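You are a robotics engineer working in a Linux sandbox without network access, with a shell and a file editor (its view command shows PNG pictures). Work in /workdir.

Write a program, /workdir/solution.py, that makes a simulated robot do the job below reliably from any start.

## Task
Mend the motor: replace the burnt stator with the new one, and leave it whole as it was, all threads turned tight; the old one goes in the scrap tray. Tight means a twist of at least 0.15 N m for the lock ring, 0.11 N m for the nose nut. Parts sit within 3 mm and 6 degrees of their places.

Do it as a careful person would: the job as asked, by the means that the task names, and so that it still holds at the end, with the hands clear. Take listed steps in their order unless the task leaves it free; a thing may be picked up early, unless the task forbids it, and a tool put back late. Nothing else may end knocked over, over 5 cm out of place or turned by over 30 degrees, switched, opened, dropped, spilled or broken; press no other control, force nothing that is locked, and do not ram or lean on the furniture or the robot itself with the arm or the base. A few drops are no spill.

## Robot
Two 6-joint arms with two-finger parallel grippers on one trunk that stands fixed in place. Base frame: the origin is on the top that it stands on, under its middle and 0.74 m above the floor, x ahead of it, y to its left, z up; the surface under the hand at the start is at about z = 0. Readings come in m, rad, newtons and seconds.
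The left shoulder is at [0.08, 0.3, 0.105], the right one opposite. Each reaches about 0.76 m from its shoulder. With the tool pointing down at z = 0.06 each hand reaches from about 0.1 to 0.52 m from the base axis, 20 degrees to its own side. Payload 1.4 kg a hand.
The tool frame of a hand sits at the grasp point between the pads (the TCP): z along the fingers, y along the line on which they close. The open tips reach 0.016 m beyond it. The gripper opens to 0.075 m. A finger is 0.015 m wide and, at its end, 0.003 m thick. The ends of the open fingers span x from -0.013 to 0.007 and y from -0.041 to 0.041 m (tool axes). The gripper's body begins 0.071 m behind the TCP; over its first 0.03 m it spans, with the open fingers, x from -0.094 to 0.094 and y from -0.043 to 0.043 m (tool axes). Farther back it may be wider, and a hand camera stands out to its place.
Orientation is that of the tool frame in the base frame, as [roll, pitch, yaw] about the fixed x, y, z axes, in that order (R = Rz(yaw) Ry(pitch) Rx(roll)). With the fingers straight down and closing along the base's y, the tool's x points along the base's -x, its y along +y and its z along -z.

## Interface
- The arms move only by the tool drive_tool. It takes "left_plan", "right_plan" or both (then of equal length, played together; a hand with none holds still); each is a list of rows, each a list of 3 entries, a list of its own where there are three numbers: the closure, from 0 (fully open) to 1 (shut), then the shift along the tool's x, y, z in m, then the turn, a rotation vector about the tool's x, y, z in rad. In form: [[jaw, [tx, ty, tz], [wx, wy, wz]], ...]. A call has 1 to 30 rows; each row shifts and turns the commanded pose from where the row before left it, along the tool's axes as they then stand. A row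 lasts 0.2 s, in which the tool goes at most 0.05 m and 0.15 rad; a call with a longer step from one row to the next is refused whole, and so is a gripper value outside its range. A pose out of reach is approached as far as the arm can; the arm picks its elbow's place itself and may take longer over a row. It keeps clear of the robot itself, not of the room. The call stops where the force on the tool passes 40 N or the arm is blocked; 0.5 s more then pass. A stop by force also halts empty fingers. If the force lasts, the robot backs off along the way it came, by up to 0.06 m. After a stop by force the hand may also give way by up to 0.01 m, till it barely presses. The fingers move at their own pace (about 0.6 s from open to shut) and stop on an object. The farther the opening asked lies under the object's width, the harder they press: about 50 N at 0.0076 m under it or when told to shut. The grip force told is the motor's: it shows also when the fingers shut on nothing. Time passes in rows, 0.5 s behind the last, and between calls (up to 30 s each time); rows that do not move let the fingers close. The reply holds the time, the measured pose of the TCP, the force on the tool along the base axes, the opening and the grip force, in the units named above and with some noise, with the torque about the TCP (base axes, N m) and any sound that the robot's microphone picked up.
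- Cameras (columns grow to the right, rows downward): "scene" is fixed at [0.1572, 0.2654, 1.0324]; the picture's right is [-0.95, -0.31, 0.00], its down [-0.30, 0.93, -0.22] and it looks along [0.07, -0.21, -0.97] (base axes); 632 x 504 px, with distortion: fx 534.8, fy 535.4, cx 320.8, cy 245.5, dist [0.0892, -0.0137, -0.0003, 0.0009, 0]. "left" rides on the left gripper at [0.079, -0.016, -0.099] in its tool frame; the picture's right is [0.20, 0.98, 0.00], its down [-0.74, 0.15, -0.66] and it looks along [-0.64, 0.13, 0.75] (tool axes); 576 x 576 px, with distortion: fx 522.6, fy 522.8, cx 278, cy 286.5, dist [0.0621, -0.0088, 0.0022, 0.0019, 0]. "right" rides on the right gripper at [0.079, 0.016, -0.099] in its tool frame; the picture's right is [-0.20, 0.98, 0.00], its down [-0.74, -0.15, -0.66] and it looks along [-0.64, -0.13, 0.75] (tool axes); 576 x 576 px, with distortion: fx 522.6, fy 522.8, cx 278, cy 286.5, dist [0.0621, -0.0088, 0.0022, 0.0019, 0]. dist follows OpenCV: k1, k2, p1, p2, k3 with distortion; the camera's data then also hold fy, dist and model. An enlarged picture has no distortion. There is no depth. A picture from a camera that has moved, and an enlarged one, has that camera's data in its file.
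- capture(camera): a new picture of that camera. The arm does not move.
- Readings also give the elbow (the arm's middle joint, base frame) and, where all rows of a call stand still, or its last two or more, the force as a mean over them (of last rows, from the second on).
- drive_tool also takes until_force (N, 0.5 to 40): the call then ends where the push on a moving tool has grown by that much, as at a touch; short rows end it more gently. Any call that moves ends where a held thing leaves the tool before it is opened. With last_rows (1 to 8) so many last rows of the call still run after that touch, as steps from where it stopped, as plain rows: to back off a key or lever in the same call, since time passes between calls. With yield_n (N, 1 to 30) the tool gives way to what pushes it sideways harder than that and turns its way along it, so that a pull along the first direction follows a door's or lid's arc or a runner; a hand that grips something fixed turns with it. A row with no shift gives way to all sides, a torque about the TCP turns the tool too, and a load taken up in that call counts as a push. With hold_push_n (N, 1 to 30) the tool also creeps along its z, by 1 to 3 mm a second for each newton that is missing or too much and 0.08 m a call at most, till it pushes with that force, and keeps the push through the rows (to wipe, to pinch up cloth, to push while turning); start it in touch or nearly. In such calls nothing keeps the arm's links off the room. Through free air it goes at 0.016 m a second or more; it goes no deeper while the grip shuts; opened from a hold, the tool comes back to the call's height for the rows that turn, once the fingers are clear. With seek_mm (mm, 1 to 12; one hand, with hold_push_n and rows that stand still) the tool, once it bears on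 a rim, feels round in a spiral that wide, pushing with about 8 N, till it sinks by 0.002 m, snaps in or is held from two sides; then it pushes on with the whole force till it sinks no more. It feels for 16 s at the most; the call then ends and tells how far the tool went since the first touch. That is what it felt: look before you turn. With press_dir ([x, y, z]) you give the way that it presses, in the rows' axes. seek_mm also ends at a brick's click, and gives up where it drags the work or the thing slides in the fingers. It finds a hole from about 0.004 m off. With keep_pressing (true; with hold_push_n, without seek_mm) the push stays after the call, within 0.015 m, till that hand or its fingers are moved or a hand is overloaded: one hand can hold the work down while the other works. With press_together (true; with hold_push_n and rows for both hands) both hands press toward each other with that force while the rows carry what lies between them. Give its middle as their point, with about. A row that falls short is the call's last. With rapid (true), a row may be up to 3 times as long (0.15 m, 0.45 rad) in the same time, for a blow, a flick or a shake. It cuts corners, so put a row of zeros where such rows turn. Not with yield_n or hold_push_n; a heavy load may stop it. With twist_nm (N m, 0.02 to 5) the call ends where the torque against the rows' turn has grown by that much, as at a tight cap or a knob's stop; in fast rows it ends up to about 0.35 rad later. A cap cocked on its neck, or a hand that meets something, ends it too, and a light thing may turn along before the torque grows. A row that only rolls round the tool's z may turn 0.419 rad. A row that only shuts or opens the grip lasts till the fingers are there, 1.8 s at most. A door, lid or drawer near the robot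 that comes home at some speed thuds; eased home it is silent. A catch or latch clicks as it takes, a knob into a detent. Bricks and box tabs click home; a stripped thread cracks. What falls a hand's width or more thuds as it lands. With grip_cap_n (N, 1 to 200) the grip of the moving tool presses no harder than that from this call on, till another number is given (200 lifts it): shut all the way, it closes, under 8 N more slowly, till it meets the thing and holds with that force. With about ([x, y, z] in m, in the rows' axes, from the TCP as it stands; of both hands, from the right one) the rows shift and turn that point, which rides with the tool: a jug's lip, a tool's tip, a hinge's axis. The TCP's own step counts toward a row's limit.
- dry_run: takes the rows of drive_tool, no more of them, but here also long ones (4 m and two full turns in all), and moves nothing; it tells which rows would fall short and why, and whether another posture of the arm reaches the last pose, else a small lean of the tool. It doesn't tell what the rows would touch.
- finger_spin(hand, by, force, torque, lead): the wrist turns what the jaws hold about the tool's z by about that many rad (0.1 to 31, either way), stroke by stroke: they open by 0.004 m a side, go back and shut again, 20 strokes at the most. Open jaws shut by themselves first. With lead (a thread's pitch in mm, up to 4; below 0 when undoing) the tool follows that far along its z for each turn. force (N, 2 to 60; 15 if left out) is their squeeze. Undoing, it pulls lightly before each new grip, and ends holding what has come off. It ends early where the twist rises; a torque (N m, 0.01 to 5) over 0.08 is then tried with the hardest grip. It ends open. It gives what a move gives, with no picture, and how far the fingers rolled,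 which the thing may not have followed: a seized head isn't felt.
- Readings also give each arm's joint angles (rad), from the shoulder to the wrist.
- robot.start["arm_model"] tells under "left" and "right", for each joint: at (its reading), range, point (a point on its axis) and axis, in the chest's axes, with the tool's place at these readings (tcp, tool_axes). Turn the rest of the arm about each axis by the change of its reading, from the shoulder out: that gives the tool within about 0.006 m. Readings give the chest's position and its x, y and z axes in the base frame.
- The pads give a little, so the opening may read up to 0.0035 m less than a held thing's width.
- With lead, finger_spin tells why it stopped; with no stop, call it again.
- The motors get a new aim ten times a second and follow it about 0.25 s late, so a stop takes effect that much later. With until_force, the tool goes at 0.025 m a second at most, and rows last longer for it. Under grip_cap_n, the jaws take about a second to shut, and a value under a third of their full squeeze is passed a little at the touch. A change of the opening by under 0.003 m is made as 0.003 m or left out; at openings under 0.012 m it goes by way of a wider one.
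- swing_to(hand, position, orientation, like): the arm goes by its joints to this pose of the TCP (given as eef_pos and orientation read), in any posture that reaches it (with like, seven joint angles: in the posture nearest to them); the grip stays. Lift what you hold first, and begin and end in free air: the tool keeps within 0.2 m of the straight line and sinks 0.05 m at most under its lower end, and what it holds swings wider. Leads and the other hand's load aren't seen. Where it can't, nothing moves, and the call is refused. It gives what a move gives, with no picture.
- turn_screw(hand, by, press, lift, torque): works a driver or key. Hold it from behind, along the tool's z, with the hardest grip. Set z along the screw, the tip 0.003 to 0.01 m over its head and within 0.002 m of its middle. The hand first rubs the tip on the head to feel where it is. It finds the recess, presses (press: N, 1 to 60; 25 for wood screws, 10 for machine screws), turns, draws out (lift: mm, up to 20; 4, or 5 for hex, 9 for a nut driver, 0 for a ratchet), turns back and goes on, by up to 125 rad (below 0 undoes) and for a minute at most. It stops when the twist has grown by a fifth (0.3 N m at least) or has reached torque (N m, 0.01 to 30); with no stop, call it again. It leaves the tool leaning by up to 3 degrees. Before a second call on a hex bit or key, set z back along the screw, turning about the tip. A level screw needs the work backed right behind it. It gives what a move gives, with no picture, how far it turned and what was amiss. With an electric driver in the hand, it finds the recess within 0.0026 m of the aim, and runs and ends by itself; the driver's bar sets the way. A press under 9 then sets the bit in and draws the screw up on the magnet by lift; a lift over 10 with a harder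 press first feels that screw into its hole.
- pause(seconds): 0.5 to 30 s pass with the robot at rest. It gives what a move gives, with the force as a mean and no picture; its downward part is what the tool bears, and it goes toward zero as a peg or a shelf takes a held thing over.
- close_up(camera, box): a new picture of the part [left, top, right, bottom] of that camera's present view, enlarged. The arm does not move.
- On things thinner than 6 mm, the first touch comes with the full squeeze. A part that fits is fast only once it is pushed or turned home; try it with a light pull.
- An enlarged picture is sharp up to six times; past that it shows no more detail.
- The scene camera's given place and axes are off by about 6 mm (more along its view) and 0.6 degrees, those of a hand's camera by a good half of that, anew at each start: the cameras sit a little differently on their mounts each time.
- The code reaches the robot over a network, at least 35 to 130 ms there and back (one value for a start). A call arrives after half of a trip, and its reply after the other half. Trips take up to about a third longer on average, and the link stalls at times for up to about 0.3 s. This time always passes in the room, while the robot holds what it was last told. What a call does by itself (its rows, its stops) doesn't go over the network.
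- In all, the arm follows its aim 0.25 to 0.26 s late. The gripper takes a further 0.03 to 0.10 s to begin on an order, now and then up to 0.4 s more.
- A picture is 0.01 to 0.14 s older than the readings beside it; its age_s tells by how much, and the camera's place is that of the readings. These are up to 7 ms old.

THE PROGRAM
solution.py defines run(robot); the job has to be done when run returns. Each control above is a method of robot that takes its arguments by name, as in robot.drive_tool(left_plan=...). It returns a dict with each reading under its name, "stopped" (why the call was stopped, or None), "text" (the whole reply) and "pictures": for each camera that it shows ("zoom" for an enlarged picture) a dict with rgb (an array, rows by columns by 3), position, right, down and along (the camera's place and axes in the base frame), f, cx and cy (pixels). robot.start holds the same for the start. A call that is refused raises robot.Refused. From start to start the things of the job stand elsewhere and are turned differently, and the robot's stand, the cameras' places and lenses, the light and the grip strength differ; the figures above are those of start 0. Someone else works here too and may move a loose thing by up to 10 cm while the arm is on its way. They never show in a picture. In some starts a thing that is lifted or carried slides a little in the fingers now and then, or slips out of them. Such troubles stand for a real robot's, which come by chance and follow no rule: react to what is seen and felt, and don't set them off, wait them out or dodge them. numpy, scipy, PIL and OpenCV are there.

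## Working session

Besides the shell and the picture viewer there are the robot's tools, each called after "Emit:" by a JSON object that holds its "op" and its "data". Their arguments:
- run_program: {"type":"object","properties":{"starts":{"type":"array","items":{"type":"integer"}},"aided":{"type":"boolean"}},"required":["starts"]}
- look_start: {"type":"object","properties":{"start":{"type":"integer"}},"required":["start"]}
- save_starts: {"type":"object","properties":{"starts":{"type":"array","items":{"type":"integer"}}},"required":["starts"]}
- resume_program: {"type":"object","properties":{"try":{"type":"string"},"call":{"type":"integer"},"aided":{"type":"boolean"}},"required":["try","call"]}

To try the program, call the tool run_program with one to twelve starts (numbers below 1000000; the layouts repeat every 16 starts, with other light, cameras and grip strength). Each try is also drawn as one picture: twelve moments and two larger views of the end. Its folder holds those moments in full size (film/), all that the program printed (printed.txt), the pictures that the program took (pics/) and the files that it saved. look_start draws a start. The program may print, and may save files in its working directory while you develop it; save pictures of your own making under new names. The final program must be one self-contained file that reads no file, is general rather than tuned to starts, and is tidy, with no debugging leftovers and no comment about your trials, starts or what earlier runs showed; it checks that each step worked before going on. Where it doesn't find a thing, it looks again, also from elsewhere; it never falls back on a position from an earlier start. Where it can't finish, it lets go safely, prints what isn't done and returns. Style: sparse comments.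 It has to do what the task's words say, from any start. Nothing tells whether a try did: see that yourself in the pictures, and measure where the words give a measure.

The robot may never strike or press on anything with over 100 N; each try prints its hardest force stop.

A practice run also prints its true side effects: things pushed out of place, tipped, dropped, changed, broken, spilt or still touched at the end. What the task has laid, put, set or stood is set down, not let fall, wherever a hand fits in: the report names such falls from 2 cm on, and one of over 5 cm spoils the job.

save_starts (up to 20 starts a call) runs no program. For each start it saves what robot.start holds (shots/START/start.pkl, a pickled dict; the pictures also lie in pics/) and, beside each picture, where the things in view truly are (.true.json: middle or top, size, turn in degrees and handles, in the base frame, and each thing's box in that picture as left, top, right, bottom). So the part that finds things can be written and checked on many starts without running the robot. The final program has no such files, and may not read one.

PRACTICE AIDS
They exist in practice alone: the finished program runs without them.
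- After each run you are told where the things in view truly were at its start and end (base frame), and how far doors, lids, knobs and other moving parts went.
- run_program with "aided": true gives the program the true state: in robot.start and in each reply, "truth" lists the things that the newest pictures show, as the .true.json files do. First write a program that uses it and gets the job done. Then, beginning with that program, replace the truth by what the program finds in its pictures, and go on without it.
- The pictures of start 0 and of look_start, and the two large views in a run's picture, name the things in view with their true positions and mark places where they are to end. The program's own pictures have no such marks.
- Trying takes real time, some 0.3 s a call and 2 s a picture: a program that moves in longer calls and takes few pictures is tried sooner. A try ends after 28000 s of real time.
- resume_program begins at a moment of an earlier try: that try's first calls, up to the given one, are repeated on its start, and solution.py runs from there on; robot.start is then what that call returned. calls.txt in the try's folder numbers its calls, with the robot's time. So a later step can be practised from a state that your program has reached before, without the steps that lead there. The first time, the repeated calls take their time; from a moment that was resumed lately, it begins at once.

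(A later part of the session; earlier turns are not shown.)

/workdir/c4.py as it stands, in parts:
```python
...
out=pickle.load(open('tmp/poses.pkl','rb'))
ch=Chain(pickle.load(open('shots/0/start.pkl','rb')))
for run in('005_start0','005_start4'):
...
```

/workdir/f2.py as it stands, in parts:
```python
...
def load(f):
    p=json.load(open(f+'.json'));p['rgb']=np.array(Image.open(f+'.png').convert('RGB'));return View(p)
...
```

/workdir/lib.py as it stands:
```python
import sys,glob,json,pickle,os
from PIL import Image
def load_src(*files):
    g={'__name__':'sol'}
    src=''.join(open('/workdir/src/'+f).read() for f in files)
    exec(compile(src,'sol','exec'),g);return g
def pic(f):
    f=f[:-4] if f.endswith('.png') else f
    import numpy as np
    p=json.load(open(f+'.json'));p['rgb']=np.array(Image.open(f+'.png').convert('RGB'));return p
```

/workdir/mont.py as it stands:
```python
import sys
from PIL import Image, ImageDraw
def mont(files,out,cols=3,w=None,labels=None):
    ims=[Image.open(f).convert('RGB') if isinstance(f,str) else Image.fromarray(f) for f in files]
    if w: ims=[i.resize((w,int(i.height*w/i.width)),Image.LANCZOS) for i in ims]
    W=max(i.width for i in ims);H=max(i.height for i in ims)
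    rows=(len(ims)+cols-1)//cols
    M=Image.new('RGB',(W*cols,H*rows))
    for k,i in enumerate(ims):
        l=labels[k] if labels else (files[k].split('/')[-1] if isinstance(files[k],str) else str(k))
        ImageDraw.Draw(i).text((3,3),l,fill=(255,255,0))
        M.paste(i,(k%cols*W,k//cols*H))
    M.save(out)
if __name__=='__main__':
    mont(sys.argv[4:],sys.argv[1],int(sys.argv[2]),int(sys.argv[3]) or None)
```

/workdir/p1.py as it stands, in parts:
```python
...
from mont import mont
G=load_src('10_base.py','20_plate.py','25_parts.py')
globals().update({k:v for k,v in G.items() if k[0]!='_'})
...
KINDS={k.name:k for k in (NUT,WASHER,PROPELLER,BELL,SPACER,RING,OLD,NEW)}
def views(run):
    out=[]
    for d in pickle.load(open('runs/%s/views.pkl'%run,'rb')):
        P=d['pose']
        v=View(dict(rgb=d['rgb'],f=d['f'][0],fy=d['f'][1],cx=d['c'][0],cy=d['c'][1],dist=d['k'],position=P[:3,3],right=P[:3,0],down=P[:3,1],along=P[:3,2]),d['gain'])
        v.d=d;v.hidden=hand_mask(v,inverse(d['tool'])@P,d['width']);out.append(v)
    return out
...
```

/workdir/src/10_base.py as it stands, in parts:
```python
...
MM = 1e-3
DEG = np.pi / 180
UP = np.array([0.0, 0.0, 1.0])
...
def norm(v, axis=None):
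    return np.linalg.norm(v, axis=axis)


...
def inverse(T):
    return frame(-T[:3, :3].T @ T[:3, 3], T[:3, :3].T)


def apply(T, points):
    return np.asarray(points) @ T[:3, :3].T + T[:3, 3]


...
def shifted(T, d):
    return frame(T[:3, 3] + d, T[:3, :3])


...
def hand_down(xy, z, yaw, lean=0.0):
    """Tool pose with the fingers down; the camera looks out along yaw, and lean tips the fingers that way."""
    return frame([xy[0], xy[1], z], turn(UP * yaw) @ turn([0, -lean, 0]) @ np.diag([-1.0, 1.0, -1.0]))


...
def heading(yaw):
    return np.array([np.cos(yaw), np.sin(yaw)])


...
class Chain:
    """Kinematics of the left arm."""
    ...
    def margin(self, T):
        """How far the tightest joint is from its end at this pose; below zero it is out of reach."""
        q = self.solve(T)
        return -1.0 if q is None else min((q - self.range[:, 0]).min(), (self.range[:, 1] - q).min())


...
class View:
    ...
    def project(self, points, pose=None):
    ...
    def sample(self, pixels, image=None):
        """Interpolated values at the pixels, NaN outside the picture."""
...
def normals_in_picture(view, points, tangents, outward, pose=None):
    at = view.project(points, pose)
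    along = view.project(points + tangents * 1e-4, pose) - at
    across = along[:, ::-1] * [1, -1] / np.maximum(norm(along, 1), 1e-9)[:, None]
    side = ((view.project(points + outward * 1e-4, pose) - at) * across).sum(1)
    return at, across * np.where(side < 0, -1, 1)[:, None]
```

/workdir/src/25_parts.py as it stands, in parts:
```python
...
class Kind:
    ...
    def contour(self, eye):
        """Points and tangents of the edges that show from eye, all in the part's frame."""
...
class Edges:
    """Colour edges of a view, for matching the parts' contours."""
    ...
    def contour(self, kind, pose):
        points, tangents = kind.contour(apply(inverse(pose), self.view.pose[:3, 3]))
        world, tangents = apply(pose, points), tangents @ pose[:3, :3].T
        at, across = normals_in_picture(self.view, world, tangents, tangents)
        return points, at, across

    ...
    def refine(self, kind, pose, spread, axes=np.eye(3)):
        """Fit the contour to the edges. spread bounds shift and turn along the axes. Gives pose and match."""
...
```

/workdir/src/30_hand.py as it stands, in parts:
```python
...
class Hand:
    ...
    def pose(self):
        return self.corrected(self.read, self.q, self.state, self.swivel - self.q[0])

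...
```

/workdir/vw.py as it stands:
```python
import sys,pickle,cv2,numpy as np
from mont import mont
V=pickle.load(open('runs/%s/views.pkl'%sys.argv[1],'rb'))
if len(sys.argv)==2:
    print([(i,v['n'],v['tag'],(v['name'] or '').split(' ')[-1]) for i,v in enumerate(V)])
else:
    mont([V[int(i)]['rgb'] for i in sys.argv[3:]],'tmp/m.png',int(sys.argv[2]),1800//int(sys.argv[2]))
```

View /workdir/runs/018_start4/film.png

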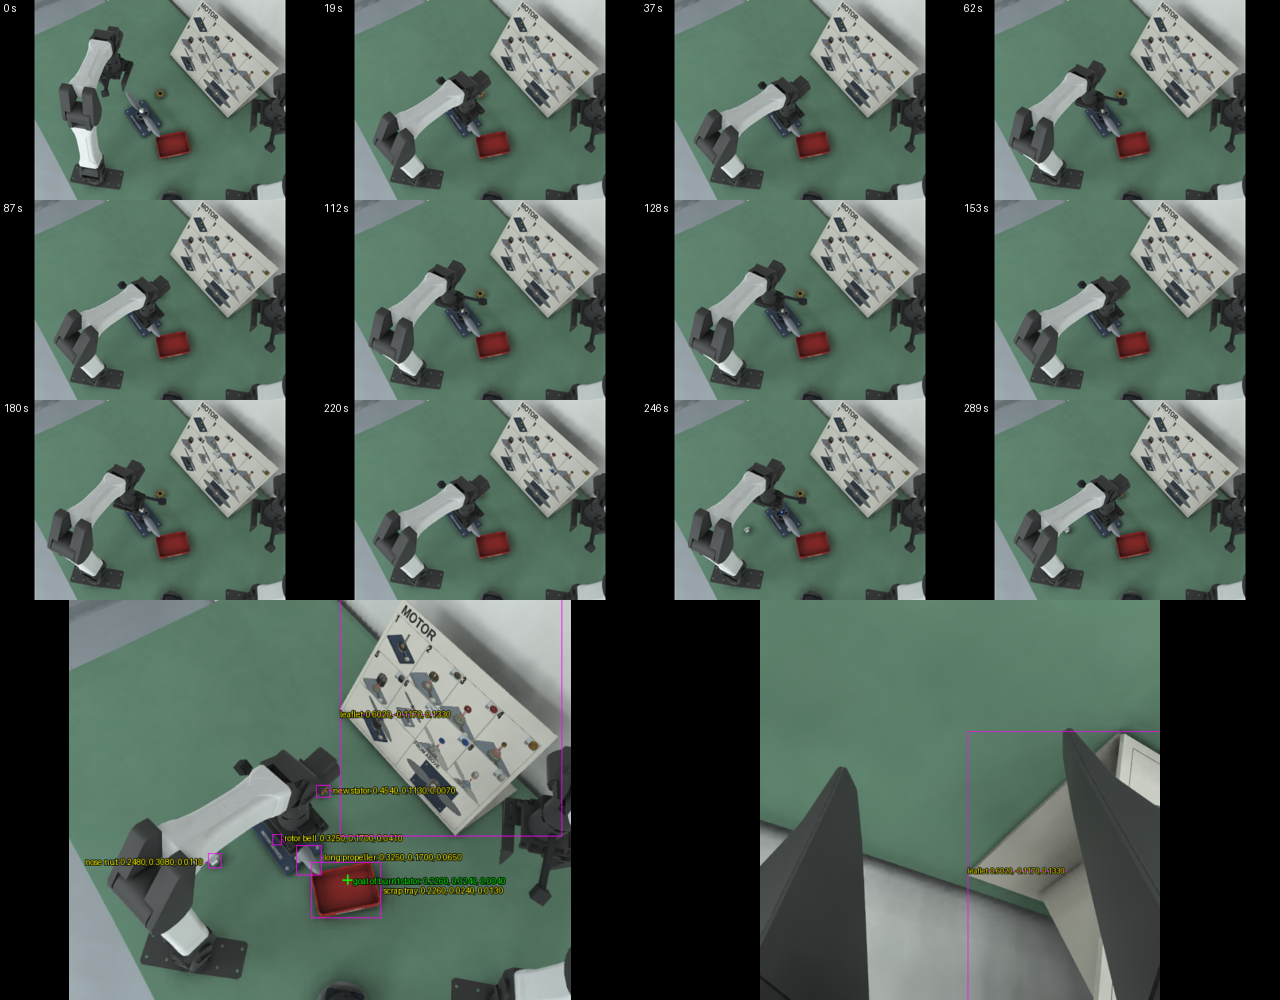

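```bash
cd /workdir && python3 - <<'EOF'
from lib import *
from mont import mont
import numpy as np
print(json.load(open('shots/0/pics/000_scene.true.json')).__repr__()[:900])
mont(['shots/%d/pics/000_scene.png'%s for s in range(16,28)],'tmp/m.png',4,480,labels=[str(s) for s in range(16,28)])
EOF
```

```text
{'time_s': 0.0, 'things': [{'name': 'new stator', 'centre': [0.19, 0.178, 0.007], 'size': [0.042, 0.042, 0.014], 'yaw': 155.0, 'tilt': 0, 'foot_top_z': [0.0, 0.014], 'box': [306, 305, 329, 328]}, {'name': 'rotor bell', 'centre': [0.325, 0.099, 0.041], 'size': [0.054, 0.053, 0.036], 'yaw': -135.0, 'tilt': 0, 'foot_top_z': [0.023, 0.06], 'box': [246, 236, 277, 267]}, {'name': 'long propeller', 'centre': [0.325, 0.099, 0.065], 'size': [0.254, 0.029, 0.01], 'yaw': -135.0, 'tilt': 0, 'foot_top_z': [0.06, 0.07], 'box': [197, 217, 323, 281]}, {'name': 'propeller washer', 'centre': [0.325, 0.099, 0.074], 'size': [0.025, 0.025, 0.008], 'yaw': -135.0, 'tilt': 0, 'foot_top_z': [0.07, 0.078], 'box': [254, 244, 267, 255]}, {'name': 'nose nut', 'centre': [0.325, 0.099, 0.091], 'size': [0.023, 0.023, 0.025], 'yaw': -135.0, 'tilt': 0, 'foot_top_z': [0.078, 0.103], 'box': [253, 239, 267, 254]}, {'name': 
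```

View /workdir/tmp/m.png

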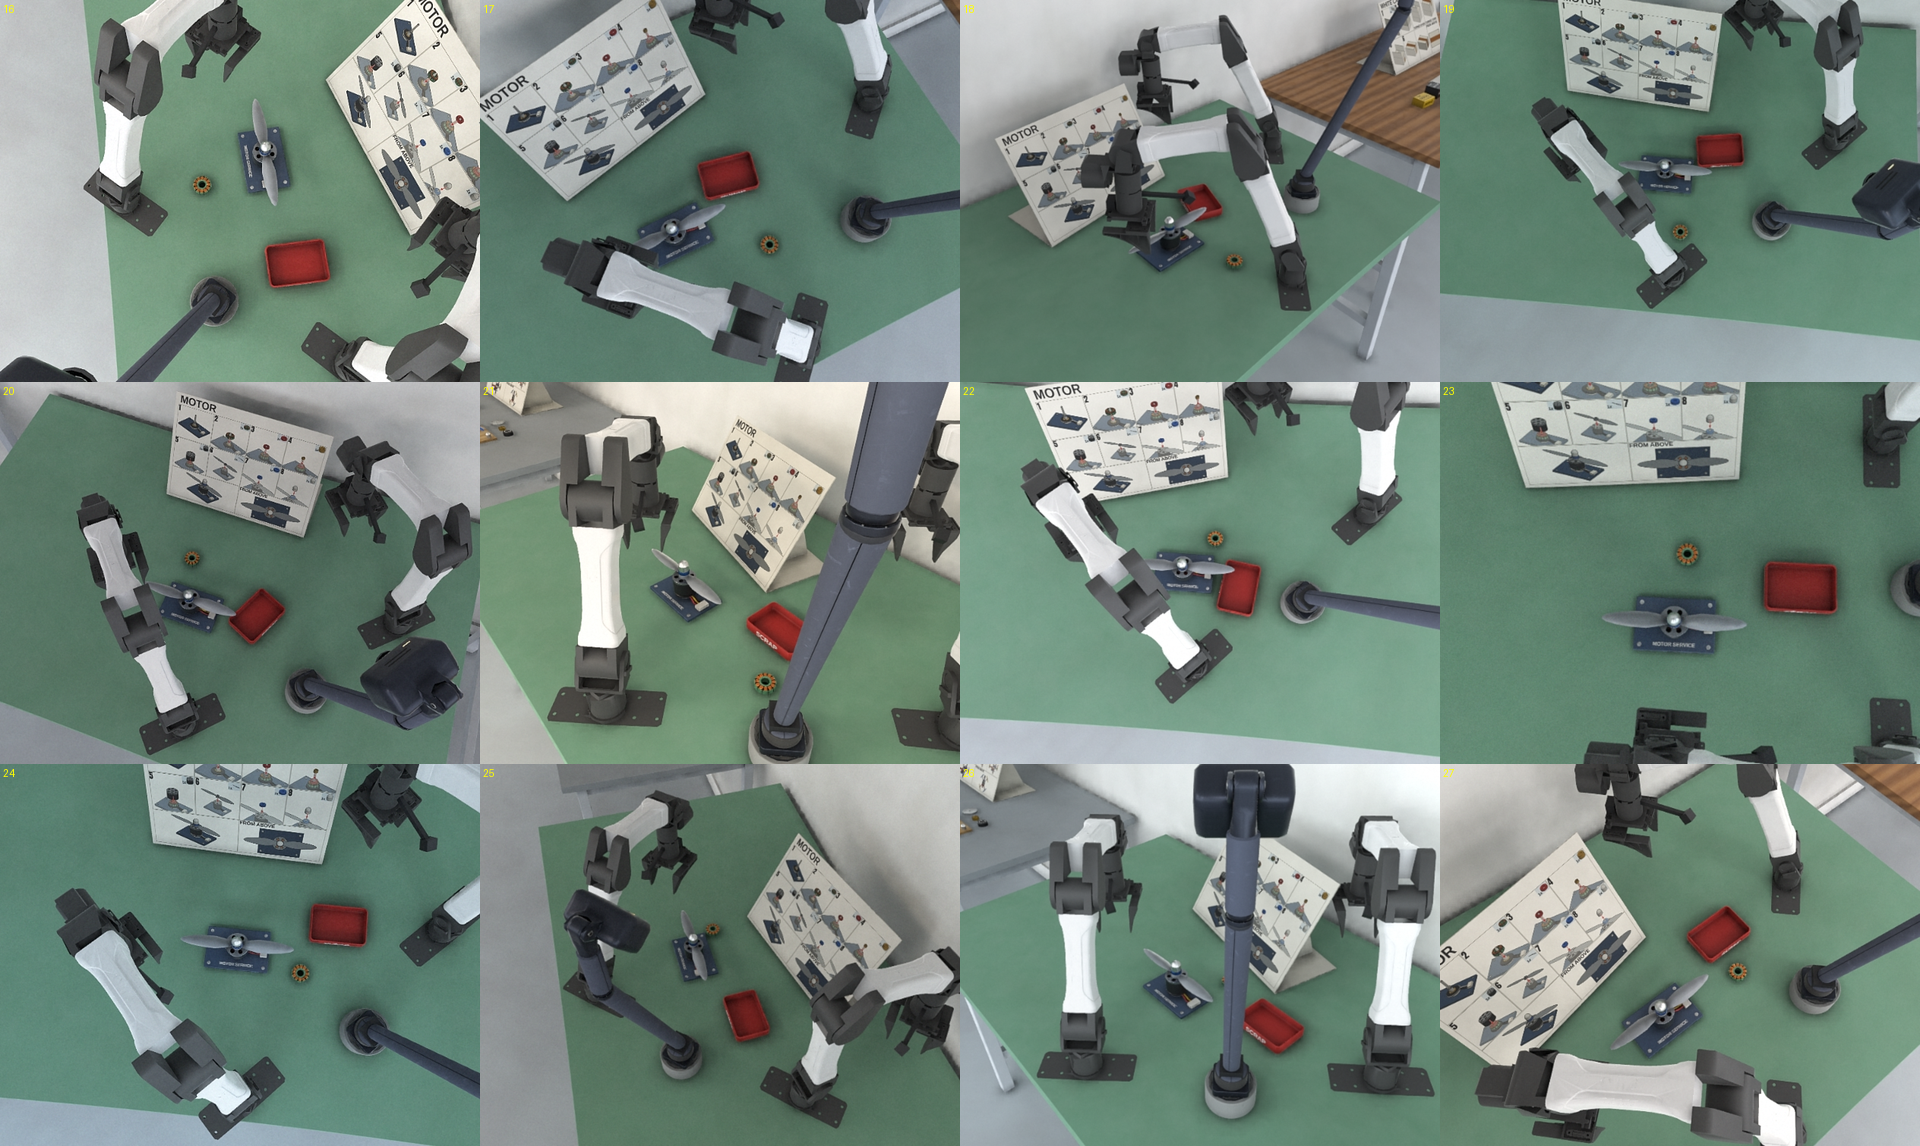

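```bash
cd /workdir && python3 vw.py 013_start0 | cut -c1-2500 && python3 vw.py 013_start0 4 1 24 29 31 48 52 58 60
```

```text
[(0, 123, 'parked', 'nut'), (1, 124, 'zoom', 'nut'), (2, 128, 'standoff', 'washer'), (3, 130, 'around', 'washer'), (4, 134, 'shut', 'washer'), (5, 136, 'lifted', 'washer'), (6, 138, 'held', 'washer'), (7, 139, 'heldzoom', 'washer'), (8, 144, 'parked', 'washer'), (9, 148, 'standoff', 'propeller'), (10, 150, 'around', 'propeller'), (11, 156, 'shut', 'propeller'), (12, 158, 'lifted', 'propeller'), (13, 160, 'held', 'propeller'), (14, 161, 'heldzoom', 'propeller'), (15, 166, 'parked', 'propeller'), (16, 170, 'standoff', 'bell'), (17, 172, 'around', 'bell'), (18, 176, 'shut', 'bell'), (19, 178, 'lifted', 'bell'), (20, 180, 'held', 'bell'), (21, 181, 'heldzoom', 'bell'), (22, 186, 'parked', 'bell'), (23, 189, 'standoff', 'spacer'), (24, 190, 'zoom', 'spacer'), (25, 193, 'standoff', 'spacer'), (26, 195, 'around', 'spacer'), (27, 199, 'shut', 'spacer'), (28, 201, 'lifted', 'spacer'), (29, 203, 'held', 'spacer'), (30, 204, 'heldzoom', 'spacer'), (31, 209, 'parked', 'spacer'), (32, 213, 'standoff', 'ring'), (33, 214, 'zoom', 'ring'), (34, 217, 'around', 'ring'), (35, 221, 'turned', 'ring'), (36, 229, 'turned', 'ring'), (37, 236, 'turned', 'ring'), (38, 244, 'turned', 'ring'), (39, 252, 'turned', 'ring'), (40, 260, 'turned', 'ring'), (41, 267, 'turned', 'ring'), (42, 275, 'turned', 'ring'), (43, 284, 'turned', 'ring'), (44, 287, 'lifted', 'ring'), (45, 289, 'held', 'ring'), (46, 290, 'heldzoom', 'ring'), (47, 295, 'parked', 'ring'), (48, 299, 'standoff', 'stator'), (49, 301, 'around', 'stator'), (50, 306, 'shut', 'stator'), (51, 308, 'lifted', 'stator'), (52, 310, 'tray', 'tray'), (53, 312, 'held', 'stator'), (54, 313, 'heldzoom', 'stator'), (55, 318, 'parked',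 'stator'), (56, 321, 'tray', 'tray'), (57, 323, 'bare', ''), (58, 324, 'zoom', ''), (59, 326, 'parked', 'stator'), (60, 327, 'zoom', 'stator')]
```

View /workdir/tmp/m.png

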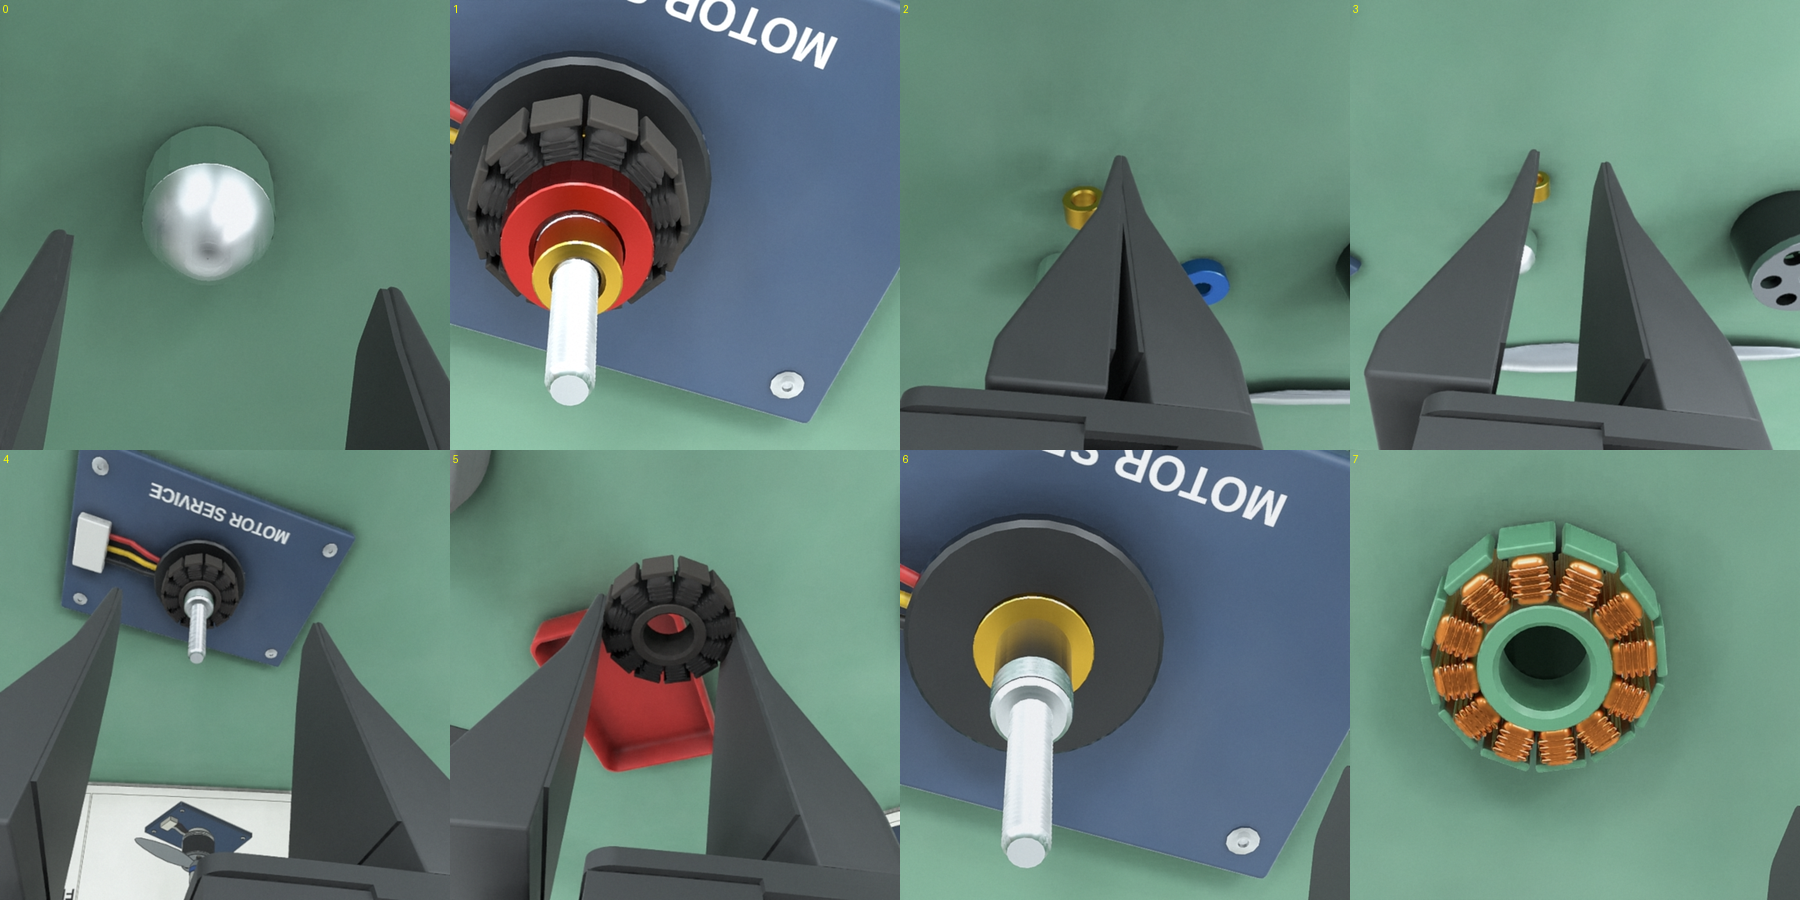

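```bash
cd /workdir && cat > p3.py <<'EOF'
from p1 import *
V=views('013_start0');V2=views('018_start8')
print([(i,v.d['tag']) for i,v in enumerate(V2)][8:18])
def circle_fit(v,E,kind,T,r,z,dr=np.arange(-0.8,0.81,0.1),dz=np.arange(-1.2,1.21,0.1)):
    pts,_=kind.contour(apply(inverse(T),v.pose[:3,3]))
    sel=(abs(norm(pts[:,:2],1)-r*MM)<1e-5)&(abs(pts[:,2]-z*MM)<1e-5);p=pts[sel]
    if len(p)<6:return None
    out=p*[1,1,0]/norm(p[:,:2],1)[:,None]
    at,ac=normals_in_picture(v,apply(T,p),np.cross(UP,out),out)
    ok=v.sample(at,v.hidden)==0
    if ok.sum()<6:return None
    S=np.zeros((len(dr),len(dz)))
    for i,a in enumerate(dr):
        for j,b in enumerate(dz):
            px=v.project(apply(T,p+out*a*MM+UP*b*MM))[ok]
            S[i,j]=np.nanmean(np.minimum(norm(v.sample(px+ac[ok]*.5,E.tone)-v.sample(px-ac[ok]*.5,E.tone),1),0.3))
    i,j=np.unravel_index(np.nanargmax(S),S.shape)
    return '(%.1f,%.1f)->(%.1f,%.1f) %.2f'%(r,z,r+dr[i],z+dz[j],S[i,j])
for i in (2,3,9,10,16,17,24,26,33,34,48,49):
    v=V[i];k=KINDS[v.d['name']];E=Edges(v)
    T,q=E.refine(k,shifted(v.d['motor'],UP*k.seat),np.array([MM,MM,0.1*MM,1e-3,1e-3,1e-3]))
    T2,q2=E.refine(k,shifted(v.d['motor'],UP*k.seat),np.array([MM,MM,2*MM,1e-3,1e-3,1e-3]))
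    print(i,v.d['tag'],k.name[-6:],'%.2f'%q,(T[:3,3]-v.d['motor'][:3,3])*1e3,(T2[:3,3]-v.d['motor'][:3,3])*1e3)
    print('    ',[s for s in (circle_fit(v,E,k,T,round(r/MM,3),round(z/MM,3)) for r,z in k.circles) if s])
EOF
python3 p3.py
```

```text
[(8, 'turned'), (9, 'turned'), (10, 'turned'), (11, 'lifted'), (12, 'above'), (13, 'pressed'), (14, 'turned'), (15, 'turned'), (16, 'turned'), (17, 'turned')]
2 standoff washer 0.67 [ -0.57  -0.65  69.98] [ -0.23  -0.20  69.15]
     ['(4.4,1.0)->(4.8,-0.1) 0.10', '(12.5,0.5)->(12.4,0.5) 0.26', '(12.5,7.5)->(12.5,7.3) 0.20', '(12.0,8.0)->(12.5,7.3) 0.20', '(5.4,8.0)->(4.6,8.6) 0.19', '(4.4,7.0)->(4.4,8.2) 0.20']
3 around washer 0.69 [ -0.50  -0.65  69.98] [ -0.31  -0.34  69.29]
     ['(4.4,1.0)->(4.5,1.7) 0.10', '(12.5,0.5)->(12.3,0.1) 0.24', '(12.5,7.5)->(12.0,7.9) 0.26', '(12.0,8.0)->(12.0,8.0) 0.27', '(5.4,8.0)->(4.6,8.7) 0.19', '(4.4,7.0)->(4.4,7.9) 0.21']
9 standoff peller 0.50 [ -0.23  -0.09  60.00] [ -0.08   0.16  59.53]
     ['(4.4,1.0)->(3.8,0.4) 0.09', '(12.0,0.0)->(11.9,-1.2) 0.07', '(12.0,0.0)->(12.8,-1.2) 0.07', '(12.0,10.0)->(12.2,8.8) 0.15', '(12.0,10.0)->(12.2,8.8) 0.14', '(5.4,10.0)->(4.6,9.2) 0.14', '(4.4,9.0)->(4.1,8.4) 0.17']
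10 around peller 0.50 [ -0.26  -0.37  60.00] [ -0.19  -0.27  59.75]
     ['(4.4,1.0)->(4.7,-0.2) 0.10', '(12.0,0.0)->(12.0,-0.8) 0.07', '(12.0,0.0)->(12.0,-0.9) 0.08', '(12.0,10.0)->(12.1,8.8) 0.12', '(12.0,10.0)->(12.1,8.8) 0.12', '(5.4,10.0)->(4.6,9.3) 0.15', '(4.4,9.0)->(4.2,8.6) 0.18']
16 standoff r bell 0.63 [ -0.37   0.33  23.43] [  0.12  -0.04  22.47]
     ['(4.4,31.5)->(5.2,32.7) 0.12', '(27.0,0.0)->(27.6,-0.1) 0.14', '(27.0,32.0)->(26.2,33.2) 0.22', '(27.0,36.0)->(26.9,35.6) 0.20', '(26.5,36.5)->(26.9,35.6) 0.20', '(5.4,36.5)->(5.0,37.1) 0.17', '(4.4,35.5)->(4.2,35.7) 0.22']
17 around r bell 0.47 [ -0.42   0.30  23.44] [ -0.12   0.10  22.56]
     ['(4.4,31.5)->(4.3,31.9) 0.08', '(27.0,0.0)->(27.6,1.1) 0.12', '(27.0,32.0)->(26.2,33.2) 0.20', '(27.0,36.0)->(26.5,36.3) 0.14', '(26.5,36.5)->(26.5,36.3) 0.14', '(5.4,36.5)->(4.6,36.3) 0.13', '(4.4,35.5)->(3.9,35.2) 0.20']
24 zoom spacer 0.59 [  0.04   0.58  46.00] [  0.30   0.37  45.50]
     ['(4.4,1.0)->(5.2,0.5) 0.07', '(8.0,0.3)->(8.0,-0.4) 0.27', '(8.0,8.7)->(8.0,8.2) 0.20', '(7.7,9.0)->(8.0,8.3) 0.20', '(5.4,9.0)->(5.0,9.3) 0.16', '(4.4,8.0)->(4.3,8.2) 0.18']
26 around spacer 0.42 [ -0.19   0.20  46.00] [  0.08   0.03  45.45]
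     ['(4.4,1.0)->(4.6,0.1) 0.11', '(8.0,0.3)->(8.3,-0.9) 0.23', '(8.0,8.7)->(8.0,7.6) 0.18', '(7.7,9.0)->(7.7,8.5) 0.18', '(5.4,9.0)->(4.6,7.8) 0.15', '(4.4,8.0)->(4.1,7.5) 0.20']
33 zoom k ring 0.58 [ -0.16   0.17  36.00] [ -0.50   0.39  36.79]
     ['(7.4,1.0)->(8.2,2.2) 0.06', '(14.0,0.5)->(14.0,0.4) 0.18', '(14.0,8.5)->(14.0,8.4) 0.23', '(13.5,9.0)->(14.0,8.5) 0.23', '(8.4,9.0)->(7.6,8.3) 0.22', '(7.4,8.0)->(7.5,8.3) 0.22']
34 around k ring 0.64 [  0.26   0.27  36.00] [  0.27   0.29  36.04]
     ['(7.4,1.0)->(7.2,2.1) 0.12', '(14.0,0.5)->(14.0,0.6) 0.15', '(14.0,8.5)->(14.0,8.3) 0.22', '(13.5,9.0)->(14.0,8.3) 0.21', '(8.4,9.0)->(7.7,8.1) 0.24', '(7.4,8.0)->(7.5,8.5) 0.24']
48 standoff stator 0.45 [  0.16   0.34  22.00] [  0.24   0.30  21.70]
     ['(7.5,1.0)->(7.4,-0.2) 0.16', '(7.5,13.0)->(7.9,14.2) 0.19', '(8.5,14.0)->(7.8,15.0) 0.19', '(11.0,14.0)->(11.5,12.8) 0.16', '(21.0,2.0)->(20.8,1.0) 0.23', '(21.0,12.0)->(20.2,11.4) 0.09']
49 around stator 0.36 [  0.01   0.46  21.99] [  0.70   0.16  20.42]
     ['(7.5,1.0)->(8.3,2.0) 0.15', '(7.5,13.0)->(7.7,14.2) 0.18', '(8.5,14.0)->(7.7,14.3) 0.18', '(11.0,14.0)->(11.7,13.4) 0.14', '(21.0,2.0)->(20.7,1.4) 0.19', '(21.0,12.0)->(20.5,11.7) 0.09']
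```

```bash
cd /workdir && cat > c7.py <<'EOF'
from lib import *
G=load_src('10_base.py');globals().update({k:v for k,v in G.items() if k[0]!='_'})
np.set_printoptions(linewidth=220,suppress=True,precision=2)
S=pickle.load(open('shots/0/start.pkl','rb'));C=Chain(S);print(C.base,C.range.T)
def P(r,z,roll,lean,az=-0.4):return hand_down(C.base+r*heading(az),z,az+roll,lean)
print('max z by r (rows), lean 0..0.7')
for r in (0.16,0.2,0.24,0.3,0.36,0.44,0.5,0.54):
    print(r,[max([round(float(z),2) for z in np.arange(0,0.45,0.01) if C.margin(P(r,z,0,l))>0.06] or [-1]) for l in np.arange(0,0.71,0.1)])
print('roll ranges')
for r in (0.234,0.36,0.40,0.443,0.47):
  for z in (0.055,0.097,0.115,0.125):
    out=[]
    for l in (0,0.1,0.2,0.3,0.4,0.5):
        ok=[C.margin(P(r,z,x,l))>0.08 for x in np.arange(0,2.2,0.1)]
        out.append(round((ok+[False]).index(False)*0.1-0.1,1))
    print(r,z,out)
for s in range(16):
    t={x['name']:x for x in json.load(open('shots/%d/pics/000_scene.true.json'%s))['things'] if 'centre' in x}
    L=t.get('leaflet')
    if L:
        n=heading(L['yaw']*DEG-np.pi/2);f=np.array(L['centre'][:2])+0.0965*n
        print(s,L['centre'][:2],L['yaw'],'base-foot %.2f'%((C.base-f)@n),end=' | ')
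EOF
python3 c7.py
```

```text
[0.06 0.3 ] [[-2.58 -1.54  0.03 -1.54  0.03 -2.06]
 [ 3.02  2.06  3.05  1.54  3.11  2.06]]
max z by r (rows), lean 0..0.7
0.16 [0.15, 0.17, 0.18, 0.2, 0.22, 0.24, 0.27, 0.29]
0.2 [0.16, 0.18, 0.2, 0.22, 0.24, 0.26, 0.29, 0.32]
0.24 [0.16, 0.18, 0.2, 0.23, 0.25, 0.28, 0.3, 0.33]
0.3 [0.15, 0.18, 0.2, 0.23, 0.26, 0.28, 0.31, 0.34]
0.36 [0.12, 0.16, 0.19, 0.22, 0.25, 0.28, 0.31, 0.34]
0.44 [0.05, 0.1, 0.14, 0.17, 0.21, 0.24, 0.27, 0.31]
0.5 [-1, -1, 0.06, 0.11, 0.15, 0.19, 0.23, 0.26]
0.54 [-1, -1, -1, 0.02, 0.08, 0.13, 0.18, 0.22]
roll ranges
0.234 0.055 [2.1, 2.0, 2.0, 1.9, 1.8, 1.7]
0.234 0.097 [2.1, 2.0, 2.0, 1.9, 1.8, 1.7]
0.234 0.115 [2.1, 2.0, 2.0, 1.9, 1.8, 1.7]
0.234 0.125 [2.1, 2.0, 2.0, 1.9, 1.7, 1.6]
0.36 0.055 [2.0, 2.0, 1.9, 1.9, 1.8, 1.8]
0.36 0.097 [2.0, 2.0, 1.9, 1.9, 1.8, 1.7]
0.36 0.115 [2.0, 2.0, 1.9, 1.8, 1.7, 1.6]
0.36 0.125 [-0.1, 2.0, 1.8, 1.7, 1.6, 1.5]
0.4 0.055 [2.0, 2.0, 1.9, 1.9, 1.8, 1.8]
0.4 0.097 [-0.1, 2.0, 1.9, 1.8, 1.7, 1.6]
0.4 0.115 [-0.1, 2.0, 1.7, 1.6, 1.5, 1.5]
0.4 0.125 [-0.1, 1.4, 1.5, 1.5, 1.4, 1.4]
0.443 0.055 [-0.1, 2.0, 1.9, 1.9, 1.7, 1.6]
0.443 0.097 [-0.1, -0.1, 1.4, 1.4, 1.4, 1.4]
0.443 0.115 [-0.1, -0.1, 1.0, 1.2, 1.3, 1.3]
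0.443 0.125 [-0.1, -0.1, 0.7, 1.1, 1.2, 1.3]
0.47 0.055 [-0.1, 2.0, 1.7, 1.6, 1.5, 1.5]
0.47 0.097 [-0.1, -0.1, 0.7, 1.1, 1.3, 1.3]
0.47 0.115 [-0.1, -0.1, -0.1, 0.9, 1.1, 1.2]
0.47 0.125 [-0.1, -0.1, -0.1, 0.8, 1.0, 1.1]
0 [0.558, -0.138] -121.0 base-foot 0.56 | 1 [0.638, -0.055] -121.0 base-foot 0.58 | 2 [0.608, -0.011] -128.0 base-foot 0.53 | 3 [0.579, -0.016] -139.0 base-foot 0.48 | 4 [0.602, -0.117] -135.0 base-foot 0.58 | 5 [0.611, 0.046] -148.0 base-foot 0.41 | 6 [0.568, 0.04] -120.0 base-foot 0.47 | 7 [0.557, -0.281] -175.0 base-foot 0.53 | 8 [0.579, -0.121] -137.0 base-foot 0.57 | 9 [0.464, -0.159] -123.0 base-foot 0.49 | 10 [0.528, -0.07] -147.0 base-foot 0.47 | 11 [0.586, 0.026] -123.0 base-foot 0.49 | 12 [0.598, -0.192] -134.0 base-foot 0.63 | 13 [0.529, -0.014] -126.0 base-foot 0.47 | 14 [0.603, 0.03] -148.0 base-foot 0.42 | 15 [0.678, -0.096] -130.0 base-foot 0.63 | 
```

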